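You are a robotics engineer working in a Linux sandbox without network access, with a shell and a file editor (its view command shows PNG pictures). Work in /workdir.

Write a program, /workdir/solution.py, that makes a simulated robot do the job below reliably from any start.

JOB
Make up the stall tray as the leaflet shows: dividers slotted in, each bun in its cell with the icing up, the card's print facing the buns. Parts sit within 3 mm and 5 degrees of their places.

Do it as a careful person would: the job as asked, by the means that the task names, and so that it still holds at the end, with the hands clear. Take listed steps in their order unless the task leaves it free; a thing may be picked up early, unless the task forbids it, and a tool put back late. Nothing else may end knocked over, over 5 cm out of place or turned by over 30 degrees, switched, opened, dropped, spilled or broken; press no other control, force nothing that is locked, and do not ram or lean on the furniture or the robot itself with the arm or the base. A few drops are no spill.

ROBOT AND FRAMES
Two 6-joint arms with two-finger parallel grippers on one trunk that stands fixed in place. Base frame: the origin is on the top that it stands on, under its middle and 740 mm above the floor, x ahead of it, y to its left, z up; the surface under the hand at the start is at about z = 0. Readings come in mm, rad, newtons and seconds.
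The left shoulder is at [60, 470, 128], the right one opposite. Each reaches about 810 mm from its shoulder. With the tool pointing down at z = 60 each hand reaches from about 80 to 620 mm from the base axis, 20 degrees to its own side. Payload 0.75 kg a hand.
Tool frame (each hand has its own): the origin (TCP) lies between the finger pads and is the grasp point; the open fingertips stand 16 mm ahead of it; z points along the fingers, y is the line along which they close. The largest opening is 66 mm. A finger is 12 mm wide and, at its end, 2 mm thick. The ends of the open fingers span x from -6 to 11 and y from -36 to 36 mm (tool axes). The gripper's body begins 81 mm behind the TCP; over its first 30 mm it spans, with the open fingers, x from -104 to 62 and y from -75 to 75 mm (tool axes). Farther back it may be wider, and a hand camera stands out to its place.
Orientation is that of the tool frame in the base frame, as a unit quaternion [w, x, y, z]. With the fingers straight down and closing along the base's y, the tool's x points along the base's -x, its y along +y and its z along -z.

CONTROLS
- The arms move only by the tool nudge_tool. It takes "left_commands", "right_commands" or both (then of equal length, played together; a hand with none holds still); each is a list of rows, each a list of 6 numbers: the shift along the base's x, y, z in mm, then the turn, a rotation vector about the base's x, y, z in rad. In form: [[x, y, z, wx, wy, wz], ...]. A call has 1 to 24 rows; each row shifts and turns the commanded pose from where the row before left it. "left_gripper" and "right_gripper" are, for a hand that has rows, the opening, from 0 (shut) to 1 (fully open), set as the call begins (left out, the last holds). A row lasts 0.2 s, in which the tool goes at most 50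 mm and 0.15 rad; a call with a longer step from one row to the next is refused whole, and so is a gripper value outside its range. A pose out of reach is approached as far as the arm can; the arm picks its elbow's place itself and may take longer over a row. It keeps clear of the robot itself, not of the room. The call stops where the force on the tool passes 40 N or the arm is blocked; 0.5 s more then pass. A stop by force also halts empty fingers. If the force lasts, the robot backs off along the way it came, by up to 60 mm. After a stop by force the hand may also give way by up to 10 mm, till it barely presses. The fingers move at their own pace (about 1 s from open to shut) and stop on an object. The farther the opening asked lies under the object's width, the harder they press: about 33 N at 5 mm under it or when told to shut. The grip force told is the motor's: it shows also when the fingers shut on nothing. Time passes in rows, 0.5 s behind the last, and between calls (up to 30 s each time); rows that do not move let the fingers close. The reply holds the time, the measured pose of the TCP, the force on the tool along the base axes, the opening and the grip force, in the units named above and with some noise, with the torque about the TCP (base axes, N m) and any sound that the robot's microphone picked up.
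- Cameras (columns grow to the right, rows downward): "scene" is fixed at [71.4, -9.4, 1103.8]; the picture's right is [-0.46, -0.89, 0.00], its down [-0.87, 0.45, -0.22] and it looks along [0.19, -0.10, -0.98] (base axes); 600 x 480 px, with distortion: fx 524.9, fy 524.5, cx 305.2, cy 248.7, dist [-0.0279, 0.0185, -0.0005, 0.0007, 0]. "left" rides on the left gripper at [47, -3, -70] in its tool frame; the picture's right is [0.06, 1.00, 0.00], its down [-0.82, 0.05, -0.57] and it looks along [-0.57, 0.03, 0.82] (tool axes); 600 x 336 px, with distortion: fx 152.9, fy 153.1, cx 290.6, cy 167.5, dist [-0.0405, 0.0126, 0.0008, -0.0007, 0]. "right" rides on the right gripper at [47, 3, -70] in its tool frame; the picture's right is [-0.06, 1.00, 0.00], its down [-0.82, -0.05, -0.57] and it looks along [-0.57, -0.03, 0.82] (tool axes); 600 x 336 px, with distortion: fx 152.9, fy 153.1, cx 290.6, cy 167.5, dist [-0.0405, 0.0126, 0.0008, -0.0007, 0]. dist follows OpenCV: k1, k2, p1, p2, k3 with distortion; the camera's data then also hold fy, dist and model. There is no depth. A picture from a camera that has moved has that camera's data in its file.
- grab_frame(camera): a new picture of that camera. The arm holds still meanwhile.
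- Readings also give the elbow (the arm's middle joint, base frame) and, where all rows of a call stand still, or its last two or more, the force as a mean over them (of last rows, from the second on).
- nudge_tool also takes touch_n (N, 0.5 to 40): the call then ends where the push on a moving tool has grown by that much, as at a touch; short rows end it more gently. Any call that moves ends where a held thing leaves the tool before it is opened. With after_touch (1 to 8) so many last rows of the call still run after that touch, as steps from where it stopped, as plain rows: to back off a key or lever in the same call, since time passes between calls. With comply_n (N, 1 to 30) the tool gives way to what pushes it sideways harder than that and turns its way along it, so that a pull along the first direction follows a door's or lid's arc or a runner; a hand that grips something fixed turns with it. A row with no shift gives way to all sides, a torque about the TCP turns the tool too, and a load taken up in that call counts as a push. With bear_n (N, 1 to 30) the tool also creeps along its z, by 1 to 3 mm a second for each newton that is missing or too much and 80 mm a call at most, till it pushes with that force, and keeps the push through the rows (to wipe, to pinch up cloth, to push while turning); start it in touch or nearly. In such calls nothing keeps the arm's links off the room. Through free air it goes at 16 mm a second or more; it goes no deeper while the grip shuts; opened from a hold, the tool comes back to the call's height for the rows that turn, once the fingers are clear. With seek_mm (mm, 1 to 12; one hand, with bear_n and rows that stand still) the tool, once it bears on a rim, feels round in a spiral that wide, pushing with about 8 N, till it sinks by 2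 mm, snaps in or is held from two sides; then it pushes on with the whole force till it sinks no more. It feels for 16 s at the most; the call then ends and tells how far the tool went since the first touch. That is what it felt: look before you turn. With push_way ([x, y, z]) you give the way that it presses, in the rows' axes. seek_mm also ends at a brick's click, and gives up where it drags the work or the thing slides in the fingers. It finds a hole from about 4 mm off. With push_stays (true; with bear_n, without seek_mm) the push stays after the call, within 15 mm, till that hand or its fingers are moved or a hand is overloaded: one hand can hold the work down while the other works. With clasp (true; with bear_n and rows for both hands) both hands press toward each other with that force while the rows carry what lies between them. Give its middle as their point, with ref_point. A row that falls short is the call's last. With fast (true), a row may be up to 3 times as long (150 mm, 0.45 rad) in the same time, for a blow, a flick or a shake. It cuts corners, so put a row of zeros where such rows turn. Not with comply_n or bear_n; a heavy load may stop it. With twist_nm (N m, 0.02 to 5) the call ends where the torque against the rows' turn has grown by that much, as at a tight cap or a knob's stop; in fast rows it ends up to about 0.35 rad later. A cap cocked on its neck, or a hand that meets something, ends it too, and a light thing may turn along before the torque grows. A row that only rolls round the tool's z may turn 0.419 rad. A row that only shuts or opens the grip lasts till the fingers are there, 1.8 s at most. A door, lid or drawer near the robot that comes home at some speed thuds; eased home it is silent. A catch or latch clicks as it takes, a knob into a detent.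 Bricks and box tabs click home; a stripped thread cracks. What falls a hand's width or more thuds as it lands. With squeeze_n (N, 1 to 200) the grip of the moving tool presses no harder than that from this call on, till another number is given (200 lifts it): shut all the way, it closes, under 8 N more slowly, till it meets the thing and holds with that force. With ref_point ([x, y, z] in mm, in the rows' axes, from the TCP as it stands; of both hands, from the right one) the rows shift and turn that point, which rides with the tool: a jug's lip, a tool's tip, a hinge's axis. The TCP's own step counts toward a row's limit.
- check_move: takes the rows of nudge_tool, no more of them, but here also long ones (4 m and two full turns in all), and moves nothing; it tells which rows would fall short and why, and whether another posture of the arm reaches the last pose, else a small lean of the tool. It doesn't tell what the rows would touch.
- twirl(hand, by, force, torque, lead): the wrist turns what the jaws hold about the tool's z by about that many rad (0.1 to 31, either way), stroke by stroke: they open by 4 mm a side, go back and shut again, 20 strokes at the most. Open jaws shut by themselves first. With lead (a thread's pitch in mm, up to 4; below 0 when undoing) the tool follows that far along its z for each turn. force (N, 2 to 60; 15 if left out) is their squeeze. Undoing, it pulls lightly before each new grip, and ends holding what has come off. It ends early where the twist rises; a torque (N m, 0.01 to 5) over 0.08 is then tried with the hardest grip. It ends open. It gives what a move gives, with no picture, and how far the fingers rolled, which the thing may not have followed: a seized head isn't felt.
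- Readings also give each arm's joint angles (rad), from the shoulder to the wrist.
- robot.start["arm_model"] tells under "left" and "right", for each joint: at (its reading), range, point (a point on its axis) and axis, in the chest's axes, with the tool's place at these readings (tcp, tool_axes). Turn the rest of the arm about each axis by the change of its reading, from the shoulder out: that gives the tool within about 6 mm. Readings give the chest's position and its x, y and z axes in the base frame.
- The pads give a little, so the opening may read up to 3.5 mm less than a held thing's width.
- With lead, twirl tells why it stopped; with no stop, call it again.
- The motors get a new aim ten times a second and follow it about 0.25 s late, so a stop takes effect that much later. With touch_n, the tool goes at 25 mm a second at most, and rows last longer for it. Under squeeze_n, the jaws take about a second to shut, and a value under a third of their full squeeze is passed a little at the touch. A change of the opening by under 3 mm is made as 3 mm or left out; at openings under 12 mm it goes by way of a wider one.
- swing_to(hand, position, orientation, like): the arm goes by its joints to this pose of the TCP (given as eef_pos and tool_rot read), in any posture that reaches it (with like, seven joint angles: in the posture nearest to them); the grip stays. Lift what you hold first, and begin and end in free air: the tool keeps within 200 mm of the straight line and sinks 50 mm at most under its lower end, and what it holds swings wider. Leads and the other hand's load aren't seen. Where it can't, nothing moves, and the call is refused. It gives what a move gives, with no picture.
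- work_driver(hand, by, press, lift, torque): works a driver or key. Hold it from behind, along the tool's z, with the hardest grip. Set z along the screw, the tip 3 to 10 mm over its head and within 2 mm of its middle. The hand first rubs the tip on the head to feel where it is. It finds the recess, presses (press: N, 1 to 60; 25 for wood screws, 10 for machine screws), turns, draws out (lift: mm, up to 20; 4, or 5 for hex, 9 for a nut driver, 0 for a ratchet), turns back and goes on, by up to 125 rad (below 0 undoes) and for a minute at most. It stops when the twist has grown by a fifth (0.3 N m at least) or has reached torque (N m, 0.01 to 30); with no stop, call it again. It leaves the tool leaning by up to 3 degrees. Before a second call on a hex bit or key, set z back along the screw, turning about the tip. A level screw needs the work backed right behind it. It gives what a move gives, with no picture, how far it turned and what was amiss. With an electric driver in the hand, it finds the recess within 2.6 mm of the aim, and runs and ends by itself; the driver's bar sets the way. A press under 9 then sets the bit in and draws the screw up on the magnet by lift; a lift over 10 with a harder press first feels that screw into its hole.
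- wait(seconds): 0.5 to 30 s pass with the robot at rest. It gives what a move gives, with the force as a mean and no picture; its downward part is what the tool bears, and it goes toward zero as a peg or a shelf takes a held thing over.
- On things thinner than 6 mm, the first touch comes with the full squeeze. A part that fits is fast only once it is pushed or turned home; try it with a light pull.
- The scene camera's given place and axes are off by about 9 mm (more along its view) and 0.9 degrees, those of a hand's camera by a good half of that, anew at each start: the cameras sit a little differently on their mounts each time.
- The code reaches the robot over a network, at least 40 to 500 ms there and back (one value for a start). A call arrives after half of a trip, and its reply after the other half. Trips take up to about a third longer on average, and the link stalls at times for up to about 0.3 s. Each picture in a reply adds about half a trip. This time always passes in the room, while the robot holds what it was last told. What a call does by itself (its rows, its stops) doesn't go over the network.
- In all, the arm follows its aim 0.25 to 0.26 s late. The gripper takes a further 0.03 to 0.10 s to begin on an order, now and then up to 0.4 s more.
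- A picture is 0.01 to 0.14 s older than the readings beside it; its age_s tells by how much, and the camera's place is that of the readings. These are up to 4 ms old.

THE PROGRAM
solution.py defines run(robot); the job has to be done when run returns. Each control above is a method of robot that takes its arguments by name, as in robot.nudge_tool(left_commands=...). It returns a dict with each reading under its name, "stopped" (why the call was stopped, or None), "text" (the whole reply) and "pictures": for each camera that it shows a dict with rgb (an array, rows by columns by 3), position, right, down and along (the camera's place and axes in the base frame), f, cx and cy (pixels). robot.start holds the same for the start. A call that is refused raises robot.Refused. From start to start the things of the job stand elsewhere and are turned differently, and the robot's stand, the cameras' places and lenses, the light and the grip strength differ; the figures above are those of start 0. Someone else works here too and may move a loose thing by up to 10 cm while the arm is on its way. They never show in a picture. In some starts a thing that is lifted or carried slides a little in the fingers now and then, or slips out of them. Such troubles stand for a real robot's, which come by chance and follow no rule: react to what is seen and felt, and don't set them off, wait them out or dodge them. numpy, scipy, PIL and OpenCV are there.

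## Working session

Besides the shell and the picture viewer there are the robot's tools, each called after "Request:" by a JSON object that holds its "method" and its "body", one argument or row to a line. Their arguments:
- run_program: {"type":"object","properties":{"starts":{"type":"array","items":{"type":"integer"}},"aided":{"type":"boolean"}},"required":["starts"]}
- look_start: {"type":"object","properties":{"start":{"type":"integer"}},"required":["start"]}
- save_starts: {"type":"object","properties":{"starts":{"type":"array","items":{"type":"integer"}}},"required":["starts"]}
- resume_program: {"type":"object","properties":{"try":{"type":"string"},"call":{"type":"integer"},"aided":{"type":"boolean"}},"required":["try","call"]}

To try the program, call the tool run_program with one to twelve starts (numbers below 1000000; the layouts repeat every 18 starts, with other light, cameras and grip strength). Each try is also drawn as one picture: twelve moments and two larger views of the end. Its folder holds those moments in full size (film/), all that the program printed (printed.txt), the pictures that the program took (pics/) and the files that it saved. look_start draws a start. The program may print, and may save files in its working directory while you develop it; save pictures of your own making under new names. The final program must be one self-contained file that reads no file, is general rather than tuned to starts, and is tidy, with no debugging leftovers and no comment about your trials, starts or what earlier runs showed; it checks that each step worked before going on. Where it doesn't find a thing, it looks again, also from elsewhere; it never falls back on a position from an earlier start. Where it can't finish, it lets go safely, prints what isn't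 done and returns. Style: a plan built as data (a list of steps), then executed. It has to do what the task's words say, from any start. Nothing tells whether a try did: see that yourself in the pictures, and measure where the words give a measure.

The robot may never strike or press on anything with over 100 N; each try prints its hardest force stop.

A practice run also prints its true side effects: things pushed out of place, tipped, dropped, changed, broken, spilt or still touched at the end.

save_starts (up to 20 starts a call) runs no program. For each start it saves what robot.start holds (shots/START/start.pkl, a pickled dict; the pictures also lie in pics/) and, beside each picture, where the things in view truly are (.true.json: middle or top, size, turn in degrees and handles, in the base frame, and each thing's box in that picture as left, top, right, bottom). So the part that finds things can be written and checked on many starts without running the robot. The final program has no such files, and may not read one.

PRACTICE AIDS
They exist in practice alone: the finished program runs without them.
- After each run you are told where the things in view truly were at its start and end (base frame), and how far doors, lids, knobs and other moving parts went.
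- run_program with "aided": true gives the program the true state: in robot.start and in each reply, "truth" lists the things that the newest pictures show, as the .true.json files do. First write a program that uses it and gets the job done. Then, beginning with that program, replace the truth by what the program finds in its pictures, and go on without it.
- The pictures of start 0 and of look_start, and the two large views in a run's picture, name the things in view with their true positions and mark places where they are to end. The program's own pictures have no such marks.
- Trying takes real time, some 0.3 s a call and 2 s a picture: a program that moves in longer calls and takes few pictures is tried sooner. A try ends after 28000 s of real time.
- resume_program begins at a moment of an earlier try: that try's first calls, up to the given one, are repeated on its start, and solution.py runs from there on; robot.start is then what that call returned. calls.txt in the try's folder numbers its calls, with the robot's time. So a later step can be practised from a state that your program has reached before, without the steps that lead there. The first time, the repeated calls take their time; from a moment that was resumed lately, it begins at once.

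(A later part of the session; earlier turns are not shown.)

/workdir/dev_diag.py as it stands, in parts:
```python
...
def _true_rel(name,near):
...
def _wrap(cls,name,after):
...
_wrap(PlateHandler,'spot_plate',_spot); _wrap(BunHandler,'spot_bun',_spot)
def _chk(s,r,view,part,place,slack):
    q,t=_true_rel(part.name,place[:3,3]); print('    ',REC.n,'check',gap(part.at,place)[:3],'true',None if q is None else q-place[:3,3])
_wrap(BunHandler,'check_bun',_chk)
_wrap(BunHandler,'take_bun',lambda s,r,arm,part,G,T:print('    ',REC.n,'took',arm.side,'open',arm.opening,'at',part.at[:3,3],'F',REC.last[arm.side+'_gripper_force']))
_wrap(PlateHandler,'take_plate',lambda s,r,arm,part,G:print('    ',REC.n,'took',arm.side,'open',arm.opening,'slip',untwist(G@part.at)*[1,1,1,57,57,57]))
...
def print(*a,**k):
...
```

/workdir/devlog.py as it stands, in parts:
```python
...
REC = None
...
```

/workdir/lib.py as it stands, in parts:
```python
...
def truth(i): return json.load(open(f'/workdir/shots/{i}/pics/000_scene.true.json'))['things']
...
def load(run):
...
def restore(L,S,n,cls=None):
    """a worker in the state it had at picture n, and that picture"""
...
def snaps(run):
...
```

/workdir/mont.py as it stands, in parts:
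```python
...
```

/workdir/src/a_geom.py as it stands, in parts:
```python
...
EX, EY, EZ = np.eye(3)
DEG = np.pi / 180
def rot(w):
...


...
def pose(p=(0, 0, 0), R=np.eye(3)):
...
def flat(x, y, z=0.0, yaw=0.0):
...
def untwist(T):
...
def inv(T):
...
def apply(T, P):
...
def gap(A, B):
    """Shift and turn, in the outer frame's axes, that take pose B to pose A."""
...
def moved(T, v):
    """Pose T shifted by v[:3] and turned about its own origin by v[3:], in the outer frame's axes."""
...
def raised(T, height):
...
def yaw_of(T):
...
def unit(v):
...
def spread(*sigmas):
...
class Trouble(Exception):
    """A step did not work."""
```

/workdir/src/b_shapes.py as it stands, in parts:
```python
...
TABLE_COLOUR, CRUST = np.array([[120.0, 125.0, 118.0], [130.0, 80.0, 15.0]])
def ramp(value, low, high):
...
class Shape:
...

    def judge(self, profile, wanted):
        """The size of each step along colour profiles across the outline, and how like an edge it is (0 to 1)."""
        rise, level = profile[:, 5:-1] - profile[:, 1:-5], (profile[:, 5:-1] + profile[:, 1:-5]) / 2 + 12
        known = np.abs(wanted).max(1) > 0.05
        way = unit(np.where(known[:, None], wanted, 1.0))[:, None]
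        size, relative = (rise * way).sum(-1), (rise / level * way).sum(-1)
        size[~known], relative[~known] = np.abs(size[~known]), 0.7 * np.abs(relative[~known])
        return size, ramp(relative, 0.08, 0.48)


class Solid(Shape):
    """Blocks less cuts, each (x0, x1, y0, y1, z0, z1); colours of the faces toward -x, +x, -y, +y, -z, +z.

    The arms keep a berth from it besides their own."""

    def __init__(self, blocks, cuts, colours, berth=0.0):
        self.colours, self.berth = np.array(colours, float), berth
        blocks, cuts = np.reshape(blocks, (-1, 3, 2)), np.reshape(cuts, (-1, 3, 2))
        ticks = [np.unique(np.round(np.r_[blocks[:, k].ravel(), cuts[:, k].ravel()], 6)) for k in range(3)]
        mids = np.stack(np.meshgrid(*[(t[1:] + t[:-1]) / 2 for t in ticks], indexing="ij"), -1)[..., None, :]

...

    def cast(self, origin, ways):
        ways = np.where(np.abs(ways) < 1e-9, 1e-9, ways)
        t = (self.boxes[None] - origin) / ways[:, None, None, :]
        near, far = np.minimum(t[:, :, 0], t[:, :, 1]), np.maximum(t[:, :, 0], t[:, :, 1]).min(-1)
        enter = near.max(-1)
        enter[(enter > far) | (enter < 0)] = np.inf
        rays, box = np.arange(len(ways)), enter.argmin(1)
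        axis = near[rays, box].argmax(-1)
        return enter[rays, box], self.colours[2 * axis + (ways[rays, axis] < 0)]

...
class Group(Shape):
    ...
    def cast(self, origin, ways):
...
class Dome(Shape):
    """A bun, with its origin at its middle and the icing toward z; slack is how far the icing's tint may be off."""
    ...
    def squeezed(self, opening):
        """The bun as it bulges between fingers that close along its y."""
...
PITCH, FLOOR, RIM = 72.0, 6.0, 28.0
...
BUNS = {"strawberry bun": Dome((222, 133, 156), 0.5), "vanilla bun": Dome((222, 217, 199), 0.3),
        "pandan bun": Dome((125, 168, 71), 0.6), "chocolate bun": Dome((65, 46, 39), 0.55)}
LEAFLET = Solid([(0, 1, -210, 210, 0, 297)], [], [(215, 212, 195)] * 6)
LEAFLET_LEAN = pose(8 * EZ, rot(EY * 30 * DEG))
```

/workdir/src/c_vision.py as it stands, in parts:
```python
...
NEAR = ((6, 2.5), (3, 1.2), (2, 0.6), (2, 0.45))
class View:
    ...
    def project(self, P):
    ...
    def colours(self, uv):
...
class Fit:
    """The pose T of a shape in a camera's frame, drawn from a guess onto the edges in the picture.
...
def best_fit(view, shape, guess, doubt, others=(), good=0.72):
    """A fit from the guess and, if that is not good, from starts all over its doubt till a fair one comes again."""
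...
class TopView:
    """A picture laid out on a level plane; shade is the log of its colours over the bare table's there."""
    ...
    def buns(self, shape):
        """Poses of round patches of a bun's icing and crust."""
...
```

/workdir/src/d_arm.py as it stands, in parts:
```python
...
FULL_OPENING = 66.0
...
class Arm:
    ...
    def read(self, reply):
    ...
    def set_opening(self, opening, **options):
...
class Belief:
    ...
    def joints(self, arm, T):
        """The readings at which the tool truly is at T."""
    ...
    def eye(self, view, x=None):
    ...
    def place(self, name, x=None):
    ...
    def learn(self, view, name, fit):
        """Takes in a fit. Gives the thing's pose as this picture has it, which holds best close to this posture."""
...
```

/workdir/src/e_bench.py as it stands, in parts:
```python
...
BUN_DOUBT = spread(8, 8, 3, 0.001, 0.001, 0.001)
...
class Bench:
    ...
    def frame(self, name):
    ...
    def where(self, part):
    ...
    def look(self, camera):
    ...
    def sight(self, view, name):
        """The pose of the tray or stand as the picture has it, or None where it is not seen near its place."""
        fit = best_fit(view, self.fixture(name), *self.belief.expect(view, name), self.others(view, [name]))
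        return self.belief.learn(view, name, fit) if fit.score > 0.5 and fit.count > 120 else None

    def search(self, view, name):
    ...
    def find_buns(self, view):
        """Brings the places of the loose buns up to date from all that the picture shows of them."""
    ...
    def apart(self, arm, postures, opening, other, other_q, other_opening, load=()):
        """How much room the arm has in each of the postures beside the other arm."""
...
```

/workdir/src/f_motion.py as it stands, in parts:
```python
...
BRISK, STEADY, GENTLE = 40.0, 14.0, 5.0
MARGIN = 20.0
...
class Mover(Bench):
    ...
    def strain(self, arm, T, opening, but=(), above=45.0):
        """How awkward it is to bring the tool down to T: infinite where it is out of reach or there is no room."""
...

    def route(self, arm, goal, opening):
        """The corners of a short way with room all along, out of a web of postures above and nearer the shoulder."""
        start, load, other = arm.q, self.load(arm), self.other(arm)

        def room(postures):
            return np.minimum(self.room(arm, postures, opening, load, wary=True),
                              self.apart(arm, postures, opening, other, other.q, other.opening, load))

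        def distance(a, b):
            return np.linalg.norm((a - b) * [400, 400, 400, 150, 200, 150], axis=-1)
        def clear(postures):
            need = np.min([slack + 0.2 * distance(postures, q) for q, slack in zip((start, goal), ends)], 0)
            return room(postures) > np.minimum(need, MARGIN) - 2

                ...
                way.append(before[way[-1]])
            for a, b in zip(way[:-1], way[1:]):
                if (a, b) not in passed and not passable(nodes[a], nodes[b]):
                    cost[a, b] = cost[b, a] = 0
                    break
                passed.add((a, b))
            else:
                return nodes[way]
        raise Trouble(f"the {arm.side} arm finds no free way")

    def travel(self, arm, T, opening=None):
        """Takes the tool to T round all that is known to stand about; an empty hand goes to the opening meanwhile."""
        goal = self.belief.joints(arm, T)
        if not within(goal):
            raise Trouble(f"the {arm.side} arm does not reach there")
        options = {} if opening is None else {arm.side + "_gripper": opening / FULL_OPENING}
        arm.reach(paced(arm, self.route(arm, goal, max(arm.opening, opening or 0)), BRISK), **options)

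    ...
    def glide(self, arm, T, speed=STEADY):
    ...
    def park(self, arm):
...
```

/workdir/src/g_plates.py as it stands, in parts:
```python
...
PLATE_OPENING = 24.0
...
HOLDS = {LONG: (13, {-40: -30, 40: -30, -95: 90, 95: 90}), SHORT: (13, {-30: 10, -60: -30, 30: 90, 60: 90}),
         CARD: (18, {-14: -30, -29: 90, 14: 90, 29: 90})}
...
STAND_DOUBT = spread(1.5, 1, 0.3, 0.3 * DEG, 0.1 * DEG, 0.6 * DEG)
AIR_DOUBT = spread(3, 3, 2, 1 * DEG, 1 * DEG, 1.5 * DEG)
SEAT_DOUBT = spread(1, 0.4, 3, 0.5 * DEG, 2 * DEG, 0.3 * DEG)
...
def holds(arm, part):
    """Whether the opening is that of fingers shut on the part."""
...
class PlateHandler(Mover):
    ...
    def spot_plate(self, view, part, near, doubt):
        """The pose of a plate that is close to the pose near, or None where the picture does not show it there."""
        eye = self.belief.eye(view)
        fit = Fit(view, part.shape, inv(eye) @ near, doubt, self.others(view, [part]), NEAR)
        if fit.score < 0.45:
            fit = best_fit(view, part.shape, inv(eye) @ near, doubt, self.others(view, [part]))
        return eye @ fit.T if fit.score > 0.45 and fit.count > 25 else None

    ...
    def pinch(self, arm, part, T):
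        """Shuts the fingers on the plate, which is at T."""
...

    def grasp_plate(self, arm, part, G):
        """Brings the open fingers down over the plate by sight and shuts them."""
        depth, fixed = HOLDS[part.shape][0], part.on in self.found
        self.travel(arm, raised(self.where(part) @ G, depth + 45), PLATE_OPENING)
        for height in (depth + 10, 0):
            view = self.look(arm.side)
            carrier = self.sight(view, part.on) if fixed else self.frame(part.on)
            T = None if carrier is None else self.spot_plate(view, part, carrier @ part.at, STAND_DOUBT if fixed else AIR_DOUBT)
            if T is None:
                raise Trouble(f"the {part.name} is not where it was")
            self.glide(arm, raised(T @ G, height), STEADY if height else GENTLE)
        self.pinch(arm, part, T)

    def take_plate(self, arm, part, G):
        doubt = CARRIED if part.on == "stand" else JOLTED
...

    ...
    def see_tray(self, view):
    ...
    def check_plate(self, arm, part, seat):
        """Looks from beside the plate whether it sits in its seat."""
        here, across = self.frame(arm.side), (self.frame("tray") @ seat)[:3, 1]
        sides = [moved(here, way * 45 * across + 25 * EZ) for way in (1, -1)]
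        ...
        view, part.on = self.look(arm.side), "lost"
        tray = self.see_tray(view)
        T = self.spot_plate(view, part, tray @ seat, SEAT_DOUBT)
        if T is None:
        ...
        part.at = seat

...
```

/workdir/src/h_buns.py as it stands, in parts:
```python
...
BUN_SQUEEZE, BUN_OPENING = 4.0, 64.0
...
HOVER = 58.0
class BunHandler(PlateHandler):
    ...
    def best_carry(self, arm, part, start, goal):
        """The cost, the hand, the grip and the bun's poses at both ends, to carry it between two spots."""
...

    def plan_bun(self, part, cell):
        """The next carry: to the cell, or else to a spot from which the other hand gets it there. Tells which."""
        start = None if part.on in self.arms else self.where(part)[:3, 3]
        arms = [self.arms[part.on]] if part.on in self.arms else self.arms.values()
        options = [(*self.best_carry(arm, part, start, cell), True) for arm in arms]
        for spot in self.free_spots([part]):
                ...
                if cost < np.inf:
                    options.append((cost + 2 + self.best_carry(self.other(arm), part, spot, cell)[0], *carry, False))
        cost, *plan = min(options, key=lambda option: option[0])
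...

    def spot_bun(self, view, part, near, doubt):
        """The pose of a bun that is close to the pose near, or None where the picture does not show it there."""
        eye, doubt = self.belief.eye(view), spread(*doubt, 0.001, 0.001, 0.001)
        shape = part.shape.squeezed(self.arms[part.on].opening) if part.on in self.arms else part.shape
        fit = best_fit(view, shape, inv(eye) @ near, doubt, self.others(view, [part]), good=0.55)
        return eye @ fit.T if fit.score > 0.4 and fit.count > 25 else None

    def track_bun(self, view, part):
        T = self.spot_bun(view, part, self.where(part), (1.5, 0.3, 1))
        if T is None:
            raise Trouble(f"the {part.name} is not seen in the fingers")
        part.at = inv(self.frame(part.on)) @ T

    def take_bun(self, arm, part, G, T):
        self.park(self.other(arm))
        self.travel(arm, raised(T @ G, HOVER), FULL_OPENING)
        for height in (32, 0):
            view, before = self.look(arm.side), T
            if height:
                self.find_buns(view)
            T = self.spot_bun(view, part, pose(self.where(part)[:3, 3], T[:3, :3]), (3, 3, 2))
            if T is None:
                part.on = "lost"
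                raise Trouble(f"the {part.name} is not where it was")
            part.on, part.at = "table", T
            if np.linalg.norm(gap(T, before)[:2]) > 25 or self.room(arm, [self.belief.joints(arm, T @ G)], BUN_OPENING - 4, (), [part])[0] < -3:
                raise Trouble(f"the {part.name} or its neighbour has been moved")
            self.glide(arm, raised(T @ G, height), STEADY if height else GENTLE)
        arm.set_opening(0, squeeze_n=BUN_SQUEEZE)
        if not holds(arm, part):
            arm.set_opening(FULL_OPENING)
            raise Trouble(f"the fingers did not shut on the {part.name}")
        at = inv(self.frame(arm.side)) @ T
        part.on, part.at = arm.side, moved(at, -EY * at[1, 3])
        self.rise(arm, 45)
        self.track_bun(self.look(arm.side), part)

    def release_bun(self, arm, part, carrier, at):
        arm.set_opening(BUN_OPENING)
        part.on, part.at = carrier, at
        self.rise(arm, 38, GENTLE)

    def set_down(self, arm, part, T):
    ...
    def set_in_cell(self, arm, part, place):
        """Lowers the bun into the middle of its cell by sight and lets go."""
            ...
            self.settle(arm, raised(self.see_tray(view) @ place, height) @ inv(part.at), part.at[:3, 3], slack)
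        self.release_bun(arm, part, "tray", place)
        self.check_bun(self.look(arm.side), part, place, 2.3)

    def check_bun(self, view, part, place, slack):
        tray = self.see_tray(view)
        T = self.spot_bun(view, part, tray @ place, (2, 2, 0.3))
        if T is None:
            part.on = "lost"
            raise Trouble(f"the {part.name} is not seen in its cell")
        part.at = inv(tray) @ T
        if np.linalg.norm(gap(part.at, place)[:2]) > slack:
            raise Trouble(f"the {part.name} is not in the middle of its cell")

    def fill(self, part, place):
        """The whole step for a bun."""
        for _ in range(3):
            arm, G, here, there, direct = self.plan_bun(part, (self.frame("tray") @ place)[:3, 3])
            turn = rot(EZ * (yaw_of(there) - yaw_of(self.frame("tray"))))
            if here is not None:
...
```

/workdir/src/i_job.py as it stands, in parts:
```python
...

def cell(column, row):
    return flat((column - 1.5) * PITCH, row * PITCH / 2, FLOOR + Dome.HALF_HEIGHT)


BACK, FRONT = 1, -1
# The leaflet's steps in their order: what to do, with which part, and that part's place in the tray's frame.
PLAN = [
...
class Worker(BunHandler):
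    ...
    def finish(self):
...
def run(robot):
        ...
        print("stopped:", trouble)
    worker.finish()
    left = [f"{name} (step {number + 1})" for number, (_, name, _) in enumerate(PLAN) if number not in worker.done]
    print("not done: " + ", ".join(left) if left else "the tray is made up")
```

```bash
cd /workdir; cat > t35.py <<'E'
import sys; sys.argv=sys.argv[:1]
from t34 import *
def judge(self,profile,wanted):
    rise,level=profile[:,5:-1]-profile[:,1:-5],(profile[:,5:-1]+profile[:,1:-5])/2+20
    size=np.linalg.norm(rise,axis=-1)
    rel=np.linalg.norm(rise/level,axis=-1)-np.linalg.norm(ndimage.uniform_filter1d(rise,11,axis=1)/level,axis=-1)
    red,_,blue=profile[:,:-6].transpose(2,0,1)
    return size,ramp(rel,.05,.25)*ramp((red-blue)/(red+blue+8),.7,.55)
Dome.judge=judge; ims=[]
for c in C:
    sh=Dome(BUNS[c['name']].icing,.5); sh=sh.squeezed(c['opening']) if c['held'] else sh
    f=Fit(c['v'],sh,c['T'],spread(3,3,3,.001,.001,.001),c['others'],NEAR); e=untwist(inv(c['T'])@f.T)[:3]
    ray=unit(-inv(c['T'])[:3,3]); 
    print(c['run'][:3],c['n'],c['name'][:3],int(c['held']),c['opening'],c['tilt'],'z',int(c['rel'][2]),'%.2f'%f.score,e,'along %.1f'%(e@ray),'lat',e-ray*(e@ray),'in hand',(c['mount']@f.T)[:3,3])
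E
python3 t35.py
```

```text
010 183 str 1 48.3 1 z 88 0.54 [-1.11  1.5   0.2 ] along -0.8 lat [-0.68  1.48 -0.47] in hand [2.68 0.39 6.04]
010 189 str 1 48.3 3 z 37 0.63 [-1.87  1.09  4.43] along -4.8 lat [0.62 0.81 0.32] in hand [ 4.01 -0.31  1.11]
010 195 str 1 48.3 2 z 26 0.63 [-1.44  0.27  0.83] along -1.5 lat [-0.66  0.18 -0.43] in hand [ 4.03 -0.3   3.81]
010 198 str 0 64.5 0 z 25 0.75 [0.03 0.58 1.83] along -1.7 lat [0.66 0.53 0.25] in hand [ 3.14  3.79 41.32]
010 212 str 1 48.0 1 z 55 0.63 [-0.75  0.82  0.87] along -1.1 lat [-0.16  0.8  -0.11] in hand [ 2.47 -0.31  9.27]
010 218 str 1 48.0 2 z 28 0.73 [0.3  0.48 0.28] along -0.1 lat [0.36 0.47 0.18] in hand [ 2.38 -0.46  9.06]
010 221 str 0 63.9 0 z 25 0.71 [0.33 0.56 1.75] along -1.6 lat [0.86 0.5  0.29] in hand [ 3.25  0.68 51.2 ]
010 238 van 1 47.7 2 z 54 0.66 [-0.86  0.15  0.07] along -0.6 lat [-0.49  0.15 -0.39] in hand [ 5.3  -0.45  7.18]
010 244 van 1 47.7 4 z 27 0.74 [-1.07  0.91 -0.26] along -0.5 lat [-0.79  0.9  -0.62] in hand [ 5.31 -0.45  7.45]
010 250 van 1 47.7 5 z 33 0.63 [-0.84  0.58  0.2 ] along -0.6 lat [-0.48  0.58 -0.33] in hand [ 5.46 -0.39  6.97]
010 255 van 0 63.6 0 z 25 0.78 [-0.44 -0.11  1.49] along -1.6 lat [ 0.14 -0.08  0.05] in hand [12.8  -3.18 49.64]
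010 267 van 1 48.6 2 z 87 0.70 [ 0.11 -0.04 -0.32] along 0.3 lat [-0.05 -0.04 -0.03] in hand [ 0.61 -0.05 10.54]
010 274 van 0 63.6 0 z 25 0.72 [ 0.01 -0.47  0.86] along -0.8 lat [ 0.29 -0.47  0.1 ] in hand [ 0.29  0.38 50.59]
010 291 van 1 48.9 4 z 26 0.78 [-0.42  0.27  0.4 ] along -0.6 lat [-0.07  0.27 -0.05] in hand [ 1.24 -0.44 11.04]
010 297 van 1 48.9 6 z 37 0.76 [-0.73  0.47  0.03] along -0.4 lat [-0.48  0.48 -0.33] in hand [ 1.41 -0.36 11.29]
010 302 van 0 63.6 0 z 25 0.78 [-0.18 -0.27  1.39] along -1.4 lat [ 0.34 -0.24  0.14] in hand [ 5.62 -2.78 52.05]
010 316 pan 1 48.9 1 z 83 0.59 [-0.08 -0.44  0.11] along -0.1 lat [-0.06 -0.44 -0.01] in hand [ 3.   -0.63  6.21]
010 318 pan 1 48.9 1 z 53 0.53 [ 0.42 -0.34 -0.85] along 0.9 lat [ 0.23 -0.34  0.05] in hand [ 2.49 -0.26  6.72]
010 320 pan 1 48.9 1 z 27 0.66 [ 1.11  0.09 -0.71] along 0.9 lat [0.94 0.1  0.18] in hand [ 2.15 -0.24  7.08]
010 323 pan 0 63.9 0 z 25 0.66 [ 1.02  0.12 -0.81] along 0.9 lat [0.89 0.1  0.12] in hand [-8.32  3.36 38.51]
011 167 str 1 48.6 1 z 83 0.74 [ 0.36 -0.32 -0.66] along 0.8 lat [-0.03 -0.31 -0.01] in hand [ 5.12 -0.22  5.78]
011 169 str 1 48.6 2 z 35 0.69 [ 0.84 -0.61  0.58] along -0.0 lat [ 0.87 -0.61  0.54] in hand [ 4.95 -0.26  5.78]
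011 171 str 1 48.6 3 z 26 0.75 [ 0.56 -0.51 -0.12] along 0.4 lat [ 0.35 -0.49  0.24] in hand [ 4.99 -0.34  5.79]
011 174 str 0 64.5 0 z 25 0.80 [-0.12  0.4   0.88] along -0.9 lat [0.22 0.37 0.08] in hand [ 3.7   3.67 42.95]
011 184 van 1 50.1 1 z 85 0.60 [-0.07  0.17  0.14] along -0.2 lat [0.03 0.17 0.02] in hand [ 6.59 -0.39  6.55]
011 186 van 1 50.1 1 z 37 0.79 [-0.3  -0.26  0.7 ] along -0.7 lat [ 0.17 -0.27  0.15] in hand [ 6.64 -0.42  6.43]
011 189 van 1 50.1 1 z 26 0.79 [-0.33  0.24  0.51] along -0.6 lat [0.06 0.23 0.05] in hand [ 6.67 -0.36  6.52]
011 193 van 0 63.9 0 z 25 0.64 [-0.35  0.75  0.96] along -1.0 lat [0.12 0.74 0.06] in hand [11.98  0.35 44.  ]
011 204 pan 1 48.6 1 z 83 0.51 [-0.36  0.49  1.73] along -1.8 lat [-0.01  0.45 -0.01] in hand [ 6.48 -0.38  4.59]
011 206 pan 1 48.6 1 z 38 0.57 [ 1.59  0.46 -1.8 ] along 2.1 lat [1.15 0.48 0.24] in hand [ 3.12 -0.25  7.17]
011 210 pan 1 48.6 1 z 29 0.62 [ 0.97  0.28 -1.76] along 1.9 lat [0.58 0.3  0.12] in hand [ 3.09 -0.29  7.14]
011 217 pan 0 63.6 0 z 25 0.66 [ 1.35  0.51 -1.84] along 2.0 lat [1.08 0.54 0.14] in hand [-11.23  -2.    45.04]
011 228 cho 1 48.0 1 z 86 0.60 [-1.96 -0.91  0.29] along -1.8 lat [-0.54 -0.89 -0.75] in hand [4.08 0.33 3.36]
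011 231 cho 1 48.0 2 z 39 0.72 [-1.72 -0.32  0.98] along -2.0 lat [-0.17 -0.31 -0.22] in hand [4.42 0.37 3.26]
011 233 cho 1 48.0 2 z 28 0.71 [-1.22 -0.43 -0.52] along -0.7 lat [-0.7  -0.42 -0.91] in hand [4.29 0.41 4.12]
011 237 cho 0 63.9 0 z 25 0.80 [-2.22 -0.61  2.12] along -3.0 lat [-0.45 -0.65 -0.32] in hand [18.71 -2.8  35.92]
011 247 pan 1 49.5 2 z 84 0.65 [ 0.35  0.78 -1.9 ] along 1.8 lat [-0.62  0.82 -0.43] in hand [3.93 0.65 8.07]
011 249 pan 1 49.5 3 z 39 0.57 [-0.84  0.01  0.03] along -0.5 lat [-0.55  0.   -0.38] in hand [ 5.29 -0.34  5.57]
011 252 pan 1 49.5 3 z 28 0.64 [-1.34  0.2  -0.31] along -0.5 lat [-1.04  0.19 -0.73] in hand [ 5.26 -0.34  5.78]
011 257 pan 0 63.6 0 z 25 0.64 [-0.89 -0.83  1.05] along -1.3 lat [-0.31 -0.83 -0.15] in hand [ 4.67 -1.73 43.83]
011 267 cho 1 49.2 2 z 82 0.64 [ 0.3  -0.24  0.06] along 0.1 lat [ 0.24 -0.24  0.15] in hand [5.71 0.07 6.45]
011 269 cho 1 49.2 2 z 39 0.64 [-0.14 -0.69 -1.29] along 1.0 lat [-0.69 -0.66 -0.41] in hand [ 5.86 -0.09  7.05]
011 271 cho 1 49.2 2 z 31 0.66 [ 0.67 -0.37 -0.54] along 0.8 lat [ 0.23 -0.34  0.16] in hand [5.74 0.02 6.17]
011 277 cho 0 64.2 0 z 25 0.64 [ 0.19  0.26 -2.32] along 2.2 lat [-0.67  0.32 -0.29] in hand [ 4.23 -1.   46.39]
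```

```bash
cd /workdir; cat > moves.py <<'E'
"""moves.py RUN...: things whose true place jumps while no hand holds them"""
from lib import *
for run in sys.argv[1:]:
    S=snaps(run); last={}
    for n in sorted(S):
        for t in S[n]['truth']:
            if t['name'].startswith(('wooden','divider stand','leaflet')):
                c=np.r_[t['centre'],t['yaw']]
                if t['name'] in last and np.abs(c-last[t['name']][1]).max()>4: print(run,t['name'],last[t['name']],'->',n,S[n]['caller'],c)
                last[t['name']]=(n,c)
E
python3 moves.py 011_start6 011_start0 011_start4 011_start10 010_start0 010_start4 010_start6 010_start10; grep -v "^ " runs/011_start6/diag.txt | cut -c1-150; tail -5 runs/011_start6/printed.txt | cut -c1-300
```

```text
011_start6 wooden stall tray (164, array([ 295., -113.,   14., -165.])) -> 167 lower [ 300. -110.   14. -165.]
011_start6 wooden stall tray (180, array([ 301., -108.,   14., -165.])) -> 183 lower [ 306. -105.   14. -164.]
011_start6 wooden stall tray (199, array([ 306., -104.,   14., -165.])) -> 203 lower [ 311. -101.   14. -164.]
011_start6 wooden stall tray (270, array([ 325.,  -90.,   14., -163.])) -> 272 lower [ 333.  -84.   14. -162.]
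011_start6 wooden stall tray (272, array([ 333.,  -84.,   14., -162.])) -> 274 lower [ 342.  -73.   14. -161.]
011_start6 wooden stall tray (293, array([ 347.,  -69.,   14., -161.])) -> 295 lower [ 359.  -60.   14. -160.]
011_start6 wooden stall tray (295, array([ 359.,  -60.,   14., -160.])) -> 297 lower [ 372.  -50.   14. -159.]
011_start10 wooden stall tray (93, array([ 395., -143.,   14.,  -83.])) -> 96 lower [ 390. -142.   14.  -82.]
010_start4 wooden stall tray (157, array([401.,  42.,  14., -87.])) -> 165 take_stock [405.  37.  14. -86.]
010_start6 wooden stall tray (117, array([ 296., -127.,   14., -167.])) -> 123 line_up [ 299. -132.   14. -167.]
010_start10 wooden stall tray (25, array([ 394., -138.,   14.,  -83.])) -> 32 check_plate [ 396. -143.   14.  -84.]
lost after survey ['chocolate bun'] leaflets 1 card yaw 0.0
== step 1 long divider stand t 27.3 call 11
== step 2 short divider stand t 125.6 call 49
== step 3 short divider stand t 208.2 call 82
== step 4 short divider stand t 271.9 call 107
== step 5 card stand t 332.1 call 131
step 5: the card does not go into its slots
== step 5 card right t 439.7 call 173
step 5: the card does not go into its slots
== step 5 card right t 498.9 call 195
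step 5: the card does not go into its slots
== step 5 card right t 551.4 call 215
step 5: the card does not go into its slots
== step 5 card right t 600.1 call 233
step 5: the card does not go into its slots
== step 5 card right t 656.8 call 253
step 5: the card does not go into its slots
== step 5 card right t 699.4 call 268
step 5: the card does not go into its slots
== step 5 card right t 760.0 call 291
step 5: the card does not go into its slots
stopped: step 5 did not work
JUDGE False lo0.5 sh0.8 sh0.5 sh2.0 ca365.9/14 st326.9 va418.9 pa273.0 ch349.9 pa427.6 ch494.7 st361.2 va428.3
not done: card (step 5), strawberry bun (step 6), vanilla bun (step 7), pandan bun (step 8), chocolate bun (step 9), pandan bun (step 10), chocolate b
calls 313 robot time 819.7 real 945 cpu 63
step 5: the card does not go into its slots
stopped: step 5 did not work
JUDGE False lo0.5 sh0.8 sh0.5 sh2.0 ca365.9/14 st326.9 va418.9 pa273.0 ch349.9 pa427.6 ch494.7 st361.2 va428.3
not done: card (step 5), strawberry bun (step 6), vanilla bun (step 7), pandan bun (step 8), chocolate bun (step 9), pandan bun (step 10), chocolate bun (step 11), strawberry bun (step 12), vanilla bun (step 13)
calls 313 robot time 819.7 real 945 cpu 63
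```

```bash
cd /workdir; cat > t36.py <<'E'
from lib import *
old=Dome.judge
def new(self,profile,wanted):
    rise,level=profile[:,5:-1]-profile[:,1:-5],(profile[:,5:-1]+profile[:,1:-5])/2+20
    size=np.linalg.norm(rise,axis=-1)
    rel=np.linalg.norm(rise/level,axis=-1)-np.linalg.norm(ndimage.uniform_filter1d(rise,11,axis=1)/level,axis=-1)
    red,_,blue=profile[:,:-6].transpose(2,0,1)
    return size,ramp(rel,.05,.25)*ramp((red-blue)/(red+blue+8),.7,.55)
R=[]
for run in ['008_start%d'%i for i in range(12)]:
    try: L=load(run); S=snaps(run)
    except Exception as e: print(run,e); continue
    tr=truth(int(run.split('start')[1]))
    for n in sorted(S)[:4]:
        S[n]['x']=S[sorted(S)[-1]]['x']; S[n]['found']=S[sorted(S)[-1]]['found']; S[n]['leaflets']=S[sorted(S)[-1]]['leaflets']
        b,v=restore(L,S,n); eye=b.belief.eye(v); top=TopView(v,eye,28)
        others=b.others(v,[p for p in b.parts if isinstance(p.shape,Dome)])+[(LEAFLET,inv(eye)@T) for T in b.leaflets]
        for name,sh in BUNS.items():
            for spot in top.buns(sh):
                r=[]
                for j in (old,new):
                    Dome.judge=j; f=Fit(v,sh,inv(eye)@raised(spot,19),BUN_DOUBT,others,NEAR); r.append(f.score)
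                if f.count<=25: continue
                p=(eye@f.T)[:3,3]; d=min([np.linalg.norm(p[:2]-t['centre'][:2]) for t in tr if t['name']==name]+[999])
                R.append((run,n,v.camera,name[:3],d,*r,p[0],p[1]))
T=np.array([r[4:7] for r in R]); ok=T[:,0]<20
print(ok.sum(),(~ok).sum())
for k in (1,2): print('true',np.percentile(T[ok,k],[0,2,5,10,50]),'false',np.percentile(T[~ok,k],[50,80,90,95,98,100]))
for r in R:
    if r[4]>20 and max(r[5:7])>.55: print(r[:4],np.array(r[4:]))
E
python3 t36.py
```

```text
008_start0 [Errno 2] No such file or directory: '/workdir/runs/008_start0/snaps.pkl'
008_start1 [Errno 2] No such file or directory: '/workdir/runs/008_start1/snaps.pkl'
008_start2 [Errno 2] No such file or directory: '/workdir/runs/008_start2/snaps.pkl'
008_start3 [Errno 2] No such file or directory: '/workdir/runs/008_start3/snaps.pkl'
008_start4 [Errno 2] No such file or directory: '/workdir/runs/008_start4/snaps.pkl'
008_start5 [Errno 2] No such file or directory: '/workdir/runs/008_start5/snaps.pkl'
008_start6 [Errno 2] No such file or directory: '/workdir/runs/008_start6/snaps.pkl'
008_start7 [Errno 2] No such file or directory: '/workdir/runs/008_start7/snaps.pkl'
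008_start8 [Errno 2] No such file or directory: '/workdir/runs/008_start8/snaps.pkl'
008_start9 [Errno 2] No such file or directory: '/workdir/runs/008_start9/snaps.pkl'
008_start10 [Errno 2] No such file or directory: '/workdir/runs/008_start10/snaps.pkl'
008_start11 [Errno 2] No such file or directory: '/workdir/runs/008_start11/snaps.pkl'Traceback (most recent call last):
  File "/workdir/t36.py", line 26, in <module>
    T=np.array([r[4:7] for r in R]); ok=T[:,0]<20
                                        ~^^^^^
IndexError: too many indices for array: array is 1-dimensional, but 2 were indexed
```

```bash
cd /workdir; sed -i "s/\['008_start%d'%i for i in range(12)\]/sys.argv[1:]/; s/S\[sorted(S)\[-1\]\]/S[sorted(S)[4]]/g; s/sorted(S)\[:4\]/[n for n in sorted(S)[:5] if S[n]['caller'] in('get_bearings','overlook')]/" t36.py; python3 t36.py 011_start0 011_start4 011_start6 011_start10
```

```text
47 33
true [0.56 0.58 0.59 0.6  0.71] false [0.26 0.3  0.33 0.4  0.43 0.48]
true [0.34 0.34 0.45 0.47 0.63] false [0.29 0.34 0.38 0.4  0.46 0.53]
```

```bash
cd /workdir; cat > /tmp/ed.py <<'E'
import sys
def rep(f,a,b,n=1):
    p='/workdir/src/'+f; s=open(p).read()
    assert s.count(a)==n,(f,a,s.count(a)); open(p,'w').write(s.replace(a,b))
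def between(f,a,z,b):
    """replace from the start of a up to (not including) z"""
    p='/workdir/src/'+f; s=open(p).read(); assert s.count(a)==1,(f,a,s.count(a)); i=s.index(a); j=len(s) if z is None else s.index(z,i+1)
    open(p,'w').write(s[:i]+b+s[j:])
E
cp /tmp/ed.py ed.py; python3 - <<'E'
from ed import *
between('b_shapes.py','''    def judge(self, profile, wanted):
        """The outline may be''','    def cast(','''    def judge(self, profile, wanted):
        """The outline may be icing or crust anywhere, on an unknown ground any sharp step, but has no crust outside."""
        if wanted.any():
            judge = super().judge
            size, strength = np.maximum(judge(profile, wanted), judge(profile, wanted + np.log(CRUST / self.icing)))
        else:
            rise, level = profile[:, 5:-1] - profile[:, 1:-5], (profile[:, 5:-1] + profile[:, 1:-5]) / 2 + 20
            broad = ndimage.uniform_filter1d(rise, 11, axis=1)
            size, sharp, broad = np.linalg.norm([rise, rise / level, broad / level], axis=-1)
            strength = ramp(sharp - broad, 0.05, 0.25)
        red, _, blue = profile[:, :-6].transpose(2, 0, 1)
        return size, strength * ramp((red - blue) / (red + blue + 8), 0.7, 0.55)

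    def iced(self, view, T):
        """Whether the top of the bun has the tint of its icing rather than that of crust."""
        top = view.colours(view.project(apply(T, self.skin[self.skin[:, 2] > 16]))[None])[0]
        seen, icing, crust = np.diff(np.log(np.array([np.median(top, axis=0), self.icing, CRUST]) + 4))
        return np.linalg.norm(seen - icing) < np.linalg.norm(seen - crust)

''')
rep('e_bench.py','''        return self.belief.learn(view, name, fit) if fit.score > 0.5 and fit.count > 120 else None
''','''        enough = np.interp(self.belief.eye(view)[2, 3], (130, 200), (0.35, 0.5))
        return self.belief.learn(view, name, fit) if fit.score > enough and fit.count > 120 else None
''')
# routes with less margin
rep('f_motion.py','''    def route(self, arm, goal, opening):
        """The corners of a short way with room all along, out of a web of postures above and nearer the shoulder."""''',
'''    def route(self, arm, goal, opening, margin):
        """The corners of a way with a margin all along, out of a web of postures above and nearer the shoulder."""''')
rep('f_motion.py','np.minimum(need, MARGIN) - 2','np.minimum(need, margin) - 2')
rep('f_motion.py','''        raise Trouble(f"the {arm.side} arm finds no free way")
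''','''        if margin < 4:
            raise Trouble(f"the {arm.side} arm finds no free way")
        return self.route(arm, goal, opening, margin / 2)
''')
rep('f_motion.py','max(arm.opening, opening or 0)), BRISK)','max(arm.opening, opening or 0), MARGIN), BRISK)')
# plates
between('g_plates.py','    def grasp_plate(','    def take_plate(','''    def look_aslant(self, arm, T, across):
        """A picture from beside the tool pose T, on that side of a plate where the hand has more room."""
        def cost(T):
            q, other = self.belief.joints(arm, T), self.other(arm)
            crowded = self.apart(arm, [q], arm.opening, other, other.q, other.opening)[0] < MARGIN
            return min(self.strain(arm, T, PLATE_OPENING, above=0), 9) + 9 * crowded

        options = [(cost(moved(T, way * 45 * across)) + 4 * (way == 0), way) for way in (1, -1, 0)]
        self.travel(arm, moved(T, min(options)[1] * 45 * across), PLATE_OPENING)
        return self.look(arm.side)

    def find_plate(self, view, part, doubt):
        """Brings the pose of a plate that is to be grasped up to date, and gives it."""
        carrier = self.sight(view, part.on) if part.on in self.found else self.frame(part.on)
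        T = None if carrier is None else self.spot_plate(view, part, carrier @ part.at, doubt)
        if T is None:
            raise Trouble(f"the {part.name} is not where it was")
        part.at = inv(carrier) @ T
        return T

    def grasp_plate(self, arm, part, G):
        """Brings the open fingers down over the plate by sight and shuts them."""
        depth, T = HOLDS[part.shape][0], self.where(part)
        if part.on in self.arms:
            T = self.find_plate(self.look_aslant(arm, raised(T @ G, depth + 45), T[:3, 1]), part, AIR_DOUBT)
        self.travel(arm, raised(T @ G, depth + 45), PLATE_OPENING)
        for height in (depth + 10, 0):
            T = self.find_plate(self.look(arm.side), part, STAND_DOUBT)
            self.glide(arm, raised(T @ G, height), STEADY if height else GENTLE)
        self.pinch(arm, part, T)

''')
rep('g_plates.py','AIR_DOUBT = spread(3, 3, 2, 1 * DEG, 1 * DEG, 1.5 * DEG)','AIR_DOUBT = spread(8, 8, 8, 2 * DEG, 2 * DEG, 3 * DEG)')
between('g_plates.py','''        here, across = self.frame(arm.side), (self''','''        tray = self.see_tray(view)
        T = self.spot_plate''','''        view = self.look_aslant(arm, raised(self.frame(arm.side), 25), (self.frame("tray") @ seat)[:3, 1])
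        part.on = "lost"
''')
rep('g_plates.py','''        fit = Fit(view, part.shape, inv(eye) @ near, doubt, self.others(view, [part]), NEAR)
        if fit.score < 0.45:
''','''        fit = Fit(view, part.shape, inv(eye) @ near, doubt, self.others(view, [part]), NEAR)
        if fit.score < 0.45 or doubt is AIR_DOUBT:
''')
# buns
between('h_buns.py','    def plan_bun(','        arms = [self','''    def grip_spot(self, part):
        """Where the fingers go round a bun: at its middle, or at the middle of the cell that it lies in."""
        middle = self.where(part)[:3, 3]
        cells = apply(self.frame("tray"), [cell(column, row)[:3, 3] for column in range(4) for row in (BACK, FRONT)])
        return next((spot for spot in cells if part.on == "tray" and np.linalg.norm(spot - middle) < 9), middle)

    def plan_bun(self, part, cell):
        """The next carry: to the cell, or else to a spot from which the other hand gets it there. Tells which."""
        start = None if part.on in self.arms else self.grip_spot(part)
''')
between('h_buns.py','    def spot_bun(','    def release_bun(','''    def spot_bun(self, view, part, near, doubt):
        """The pose of a bun that is close to the pose near, or None where the picture does not show it there.

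        Buns differ in size, so the outline tells the distance only roughly."""
        eye, doubt = self.belief.eye(view), spread(*doubt)
        shape = part.shape.squeezed(self.arms[part.on].opening) if part.on in self.arms else part.shape
        others = self.others(view, [part]) if part.on == "table" else None
        fit = best_fit(view, shape, inv(eye) @ near, spread(2, 2, 1, 0.001, 0.001, 0.001), others, good=0.55)
        if fit.score < 0.4 or fit.count < 25 or not shape.iced(view, fit.T):
            return None
        miss, ray = untwist(inv(near) @ eye @ fit.T)[:3], inv(fit.T)[:3, 3]
        return near @ pose(doubt @ np.linalg.solve(doubt + 0.1 * np.eye(3) + np.outer(ray, ray) * 0.02 ** 2, miss))

    def track_bun(self, view, part):
        T = self.spot_bun(view, part, self.where(part), (1.5, 0.5, 1)) if holds(self.arms[part.on], part) else None
        if T is None:
            raise Trouble(f"the {part.name} is not seen in the fingers")
        part.at = inv(self.frame(part.on)) @ T

    def find_bun(self, view, part, turn):
        """Brings the place of a bun on the table or in the tray up to date, and gives its pose with that turn."""
        carrier = self.see_tray(view) if part.on == "tray" else np.eye(4)
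        near = pose(apply(carrier, part.at[:3, 3]), turn)
        T = self.spot_bun(view, part, near, (4, 4, 0.3 if part.on == "tray" else 1))
        if T is None:
            part.on = "lost"
            raise Trouble(f"the {part.name} is not where it was")
        part.at = inv(carrier) @ T
        return T

    def take_bun(self, arm, part, G, aim):
        self.park(self.other(arm))
        self.travel(arm, raised(aim @ G, HOVER), FULL_OPENING if part.on == "table" else BUN_OPENING)
        for height in (32, 0):
            view, before = self.look(arm.side), aim
            if height:
                self.find_buns(view)
            T = self.find_bun(view, part, aim[:3, :3])
            aim = moved(T, self.grip_spot(part) - self.where(part)[:3, 3])
            room = self.room(arm, [self.belief.joints(arm, aim @ G)], BUN_OPENING - 4, (), [part])[0]
            if np.linalg.norm(gap(aim, before)[:2]) > 25 or room < -3:
                raise Trouble(f"the {part.name} or its neighbour has been moved")
            self.glide(arm, raised(aim @ G, height), STEADY if height else GENTLE)
        arm.set_opening(0, squeeze_n=BUN_SQUEEZE)
        if not holds(arm, part):
            arm.set_opening(BUN_OPENING)
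            raise Trouble(f"the fingers did not shut on the {part.name}")
        at = inv(self.frame(arm.side)) @ T
        part.on, part.at = arm.side, moved(at, -EY * at[1, 3])
        self.rise(arm, 45)
        self.track_bun(self.look(arm.side), part)

''')
between('h_buns.py','''        self.release_bun(arm, part, "tray", place)
''',None,'''        self.release_bun(arm, part, "tray", place)
        self.find_bun(self.look(arm.side), part, self.where(part)[:3, :3])

    def fill(self, part, place):
        """The whole step for a bun. It is set in anew while it is off the middle of its cell."""
        for slack in (1.8, 1.8, 1.8, 2.1, 2.4, 2.7):
            arm, G, here, there, direct = self.plan_bun(part, (self.frame("tray") @ place)[:3, 3])
            turn = rot(EZ * (yaw_of(there) - yaw_of(self.frame("tray"))))
            if here is not None:
                self.take_bun(arm, part, G, here)
            if direct:
                self.set_in_cell(arm, part, pose(place[:3, 3], turn))
            else:
                self.set_down(arm, part, there)
            if direct and np.linalg.norm(gap(part.at, place)[:2]) < slack:
                return
        raise Trouble(f"the {part.name} does not get to the middle of its cell")
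''')
between('i_job.py','def cell(',"# The leaflet's steps",'')
rep('b_shapes.py','''LEAFLET_LEAN = pose(8 * EZ, rot(EY * 30 * DEG))
''','''LEAFLET_LEAN = pose(8 * EZ, rot(EY * 30 * DEG))
BACK, FRONT = 1, -1


def cell(column, row):
    return flat((column - 1.5) * PITCH, row * PITCH / 2, FLOOR + Dome.HALF_HEIGHT)
''')
rep('h_buns.py','''    def plan_bun(self, part, cell):''','''    def plan_bun(self, part, goal):''')
rep('h_buns.py','self.best_carry(arm, part, start, cell)','self.best_carry(arm, part, start, goal)')
rep('h_buns.py','part, spot, cell)','part, spot, goal)')
rep('i_job.py','''    worker.finish()
''','''    try:
        worker.finish()
    except (Trouble, robot.Refused) as trouble:
        print("stopped:", trouble)
''')
s=open('dev_diag.py').read()
i=s.index('def _chk('); j=s.index("_wrap(BunHandler,'take_bun'")
s=s[:i]+'''def _chk(s,r,arm,part,place):
    q,t=_true_rel(part.name,place[:3,3]); print('    ',REC.n,'check',gap(part.at,place)[:3],'true',None if q is None else q-place[:3,3])
_wrap(BunHandler,'set_in_cell',_chk)
'''+s[j:]
s+='''_P=print
def print(*a,**k):
    if str(a[0]).startswith(('step','stopped')): a=(*a,'@',REC.n)
    _P(*a,**k)
'''
open('dev_diag.py','w').write(s)
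E
./build.sh dev dev_diag.py; timeout 500 python3 t18.py 0 4 2>&1 | tail -8 | cut -c1-200; df -h /workdir | tail -1; du -sh runs
```

```text
1788 solution.py
0 6s l++40/+0  l+-30/+10  l+-30/+10  l+-30/+10  l+-14/+0  r+0:0.0,1.4  r+0:0.0,1.6  r-20:0.0,1.7  r+20:0.1,1.2  r+0:0.0,1.4  r+0:0.0,1.4  r+0:0.0,1.4  r+10:0.0,1.3
4 7s l++40/+0  l+-30/+10  l+-30/+10  l+-30/+10  l+-14/+10  r+0:0.0,0.0@125,5>l+0:0.0,1.4  r+30:0.2,2.2  r+20:0.5,1.1  r+10:0.0,1.2  r+0:0.0,0.0@125,5>l+0:0.0,1.4  l+0:0.0,1.4  r+10:0.0,1.3  r+0:0.0,1.
/dev/vda        252G  2.4G   79G   3% /
696M	runs
```

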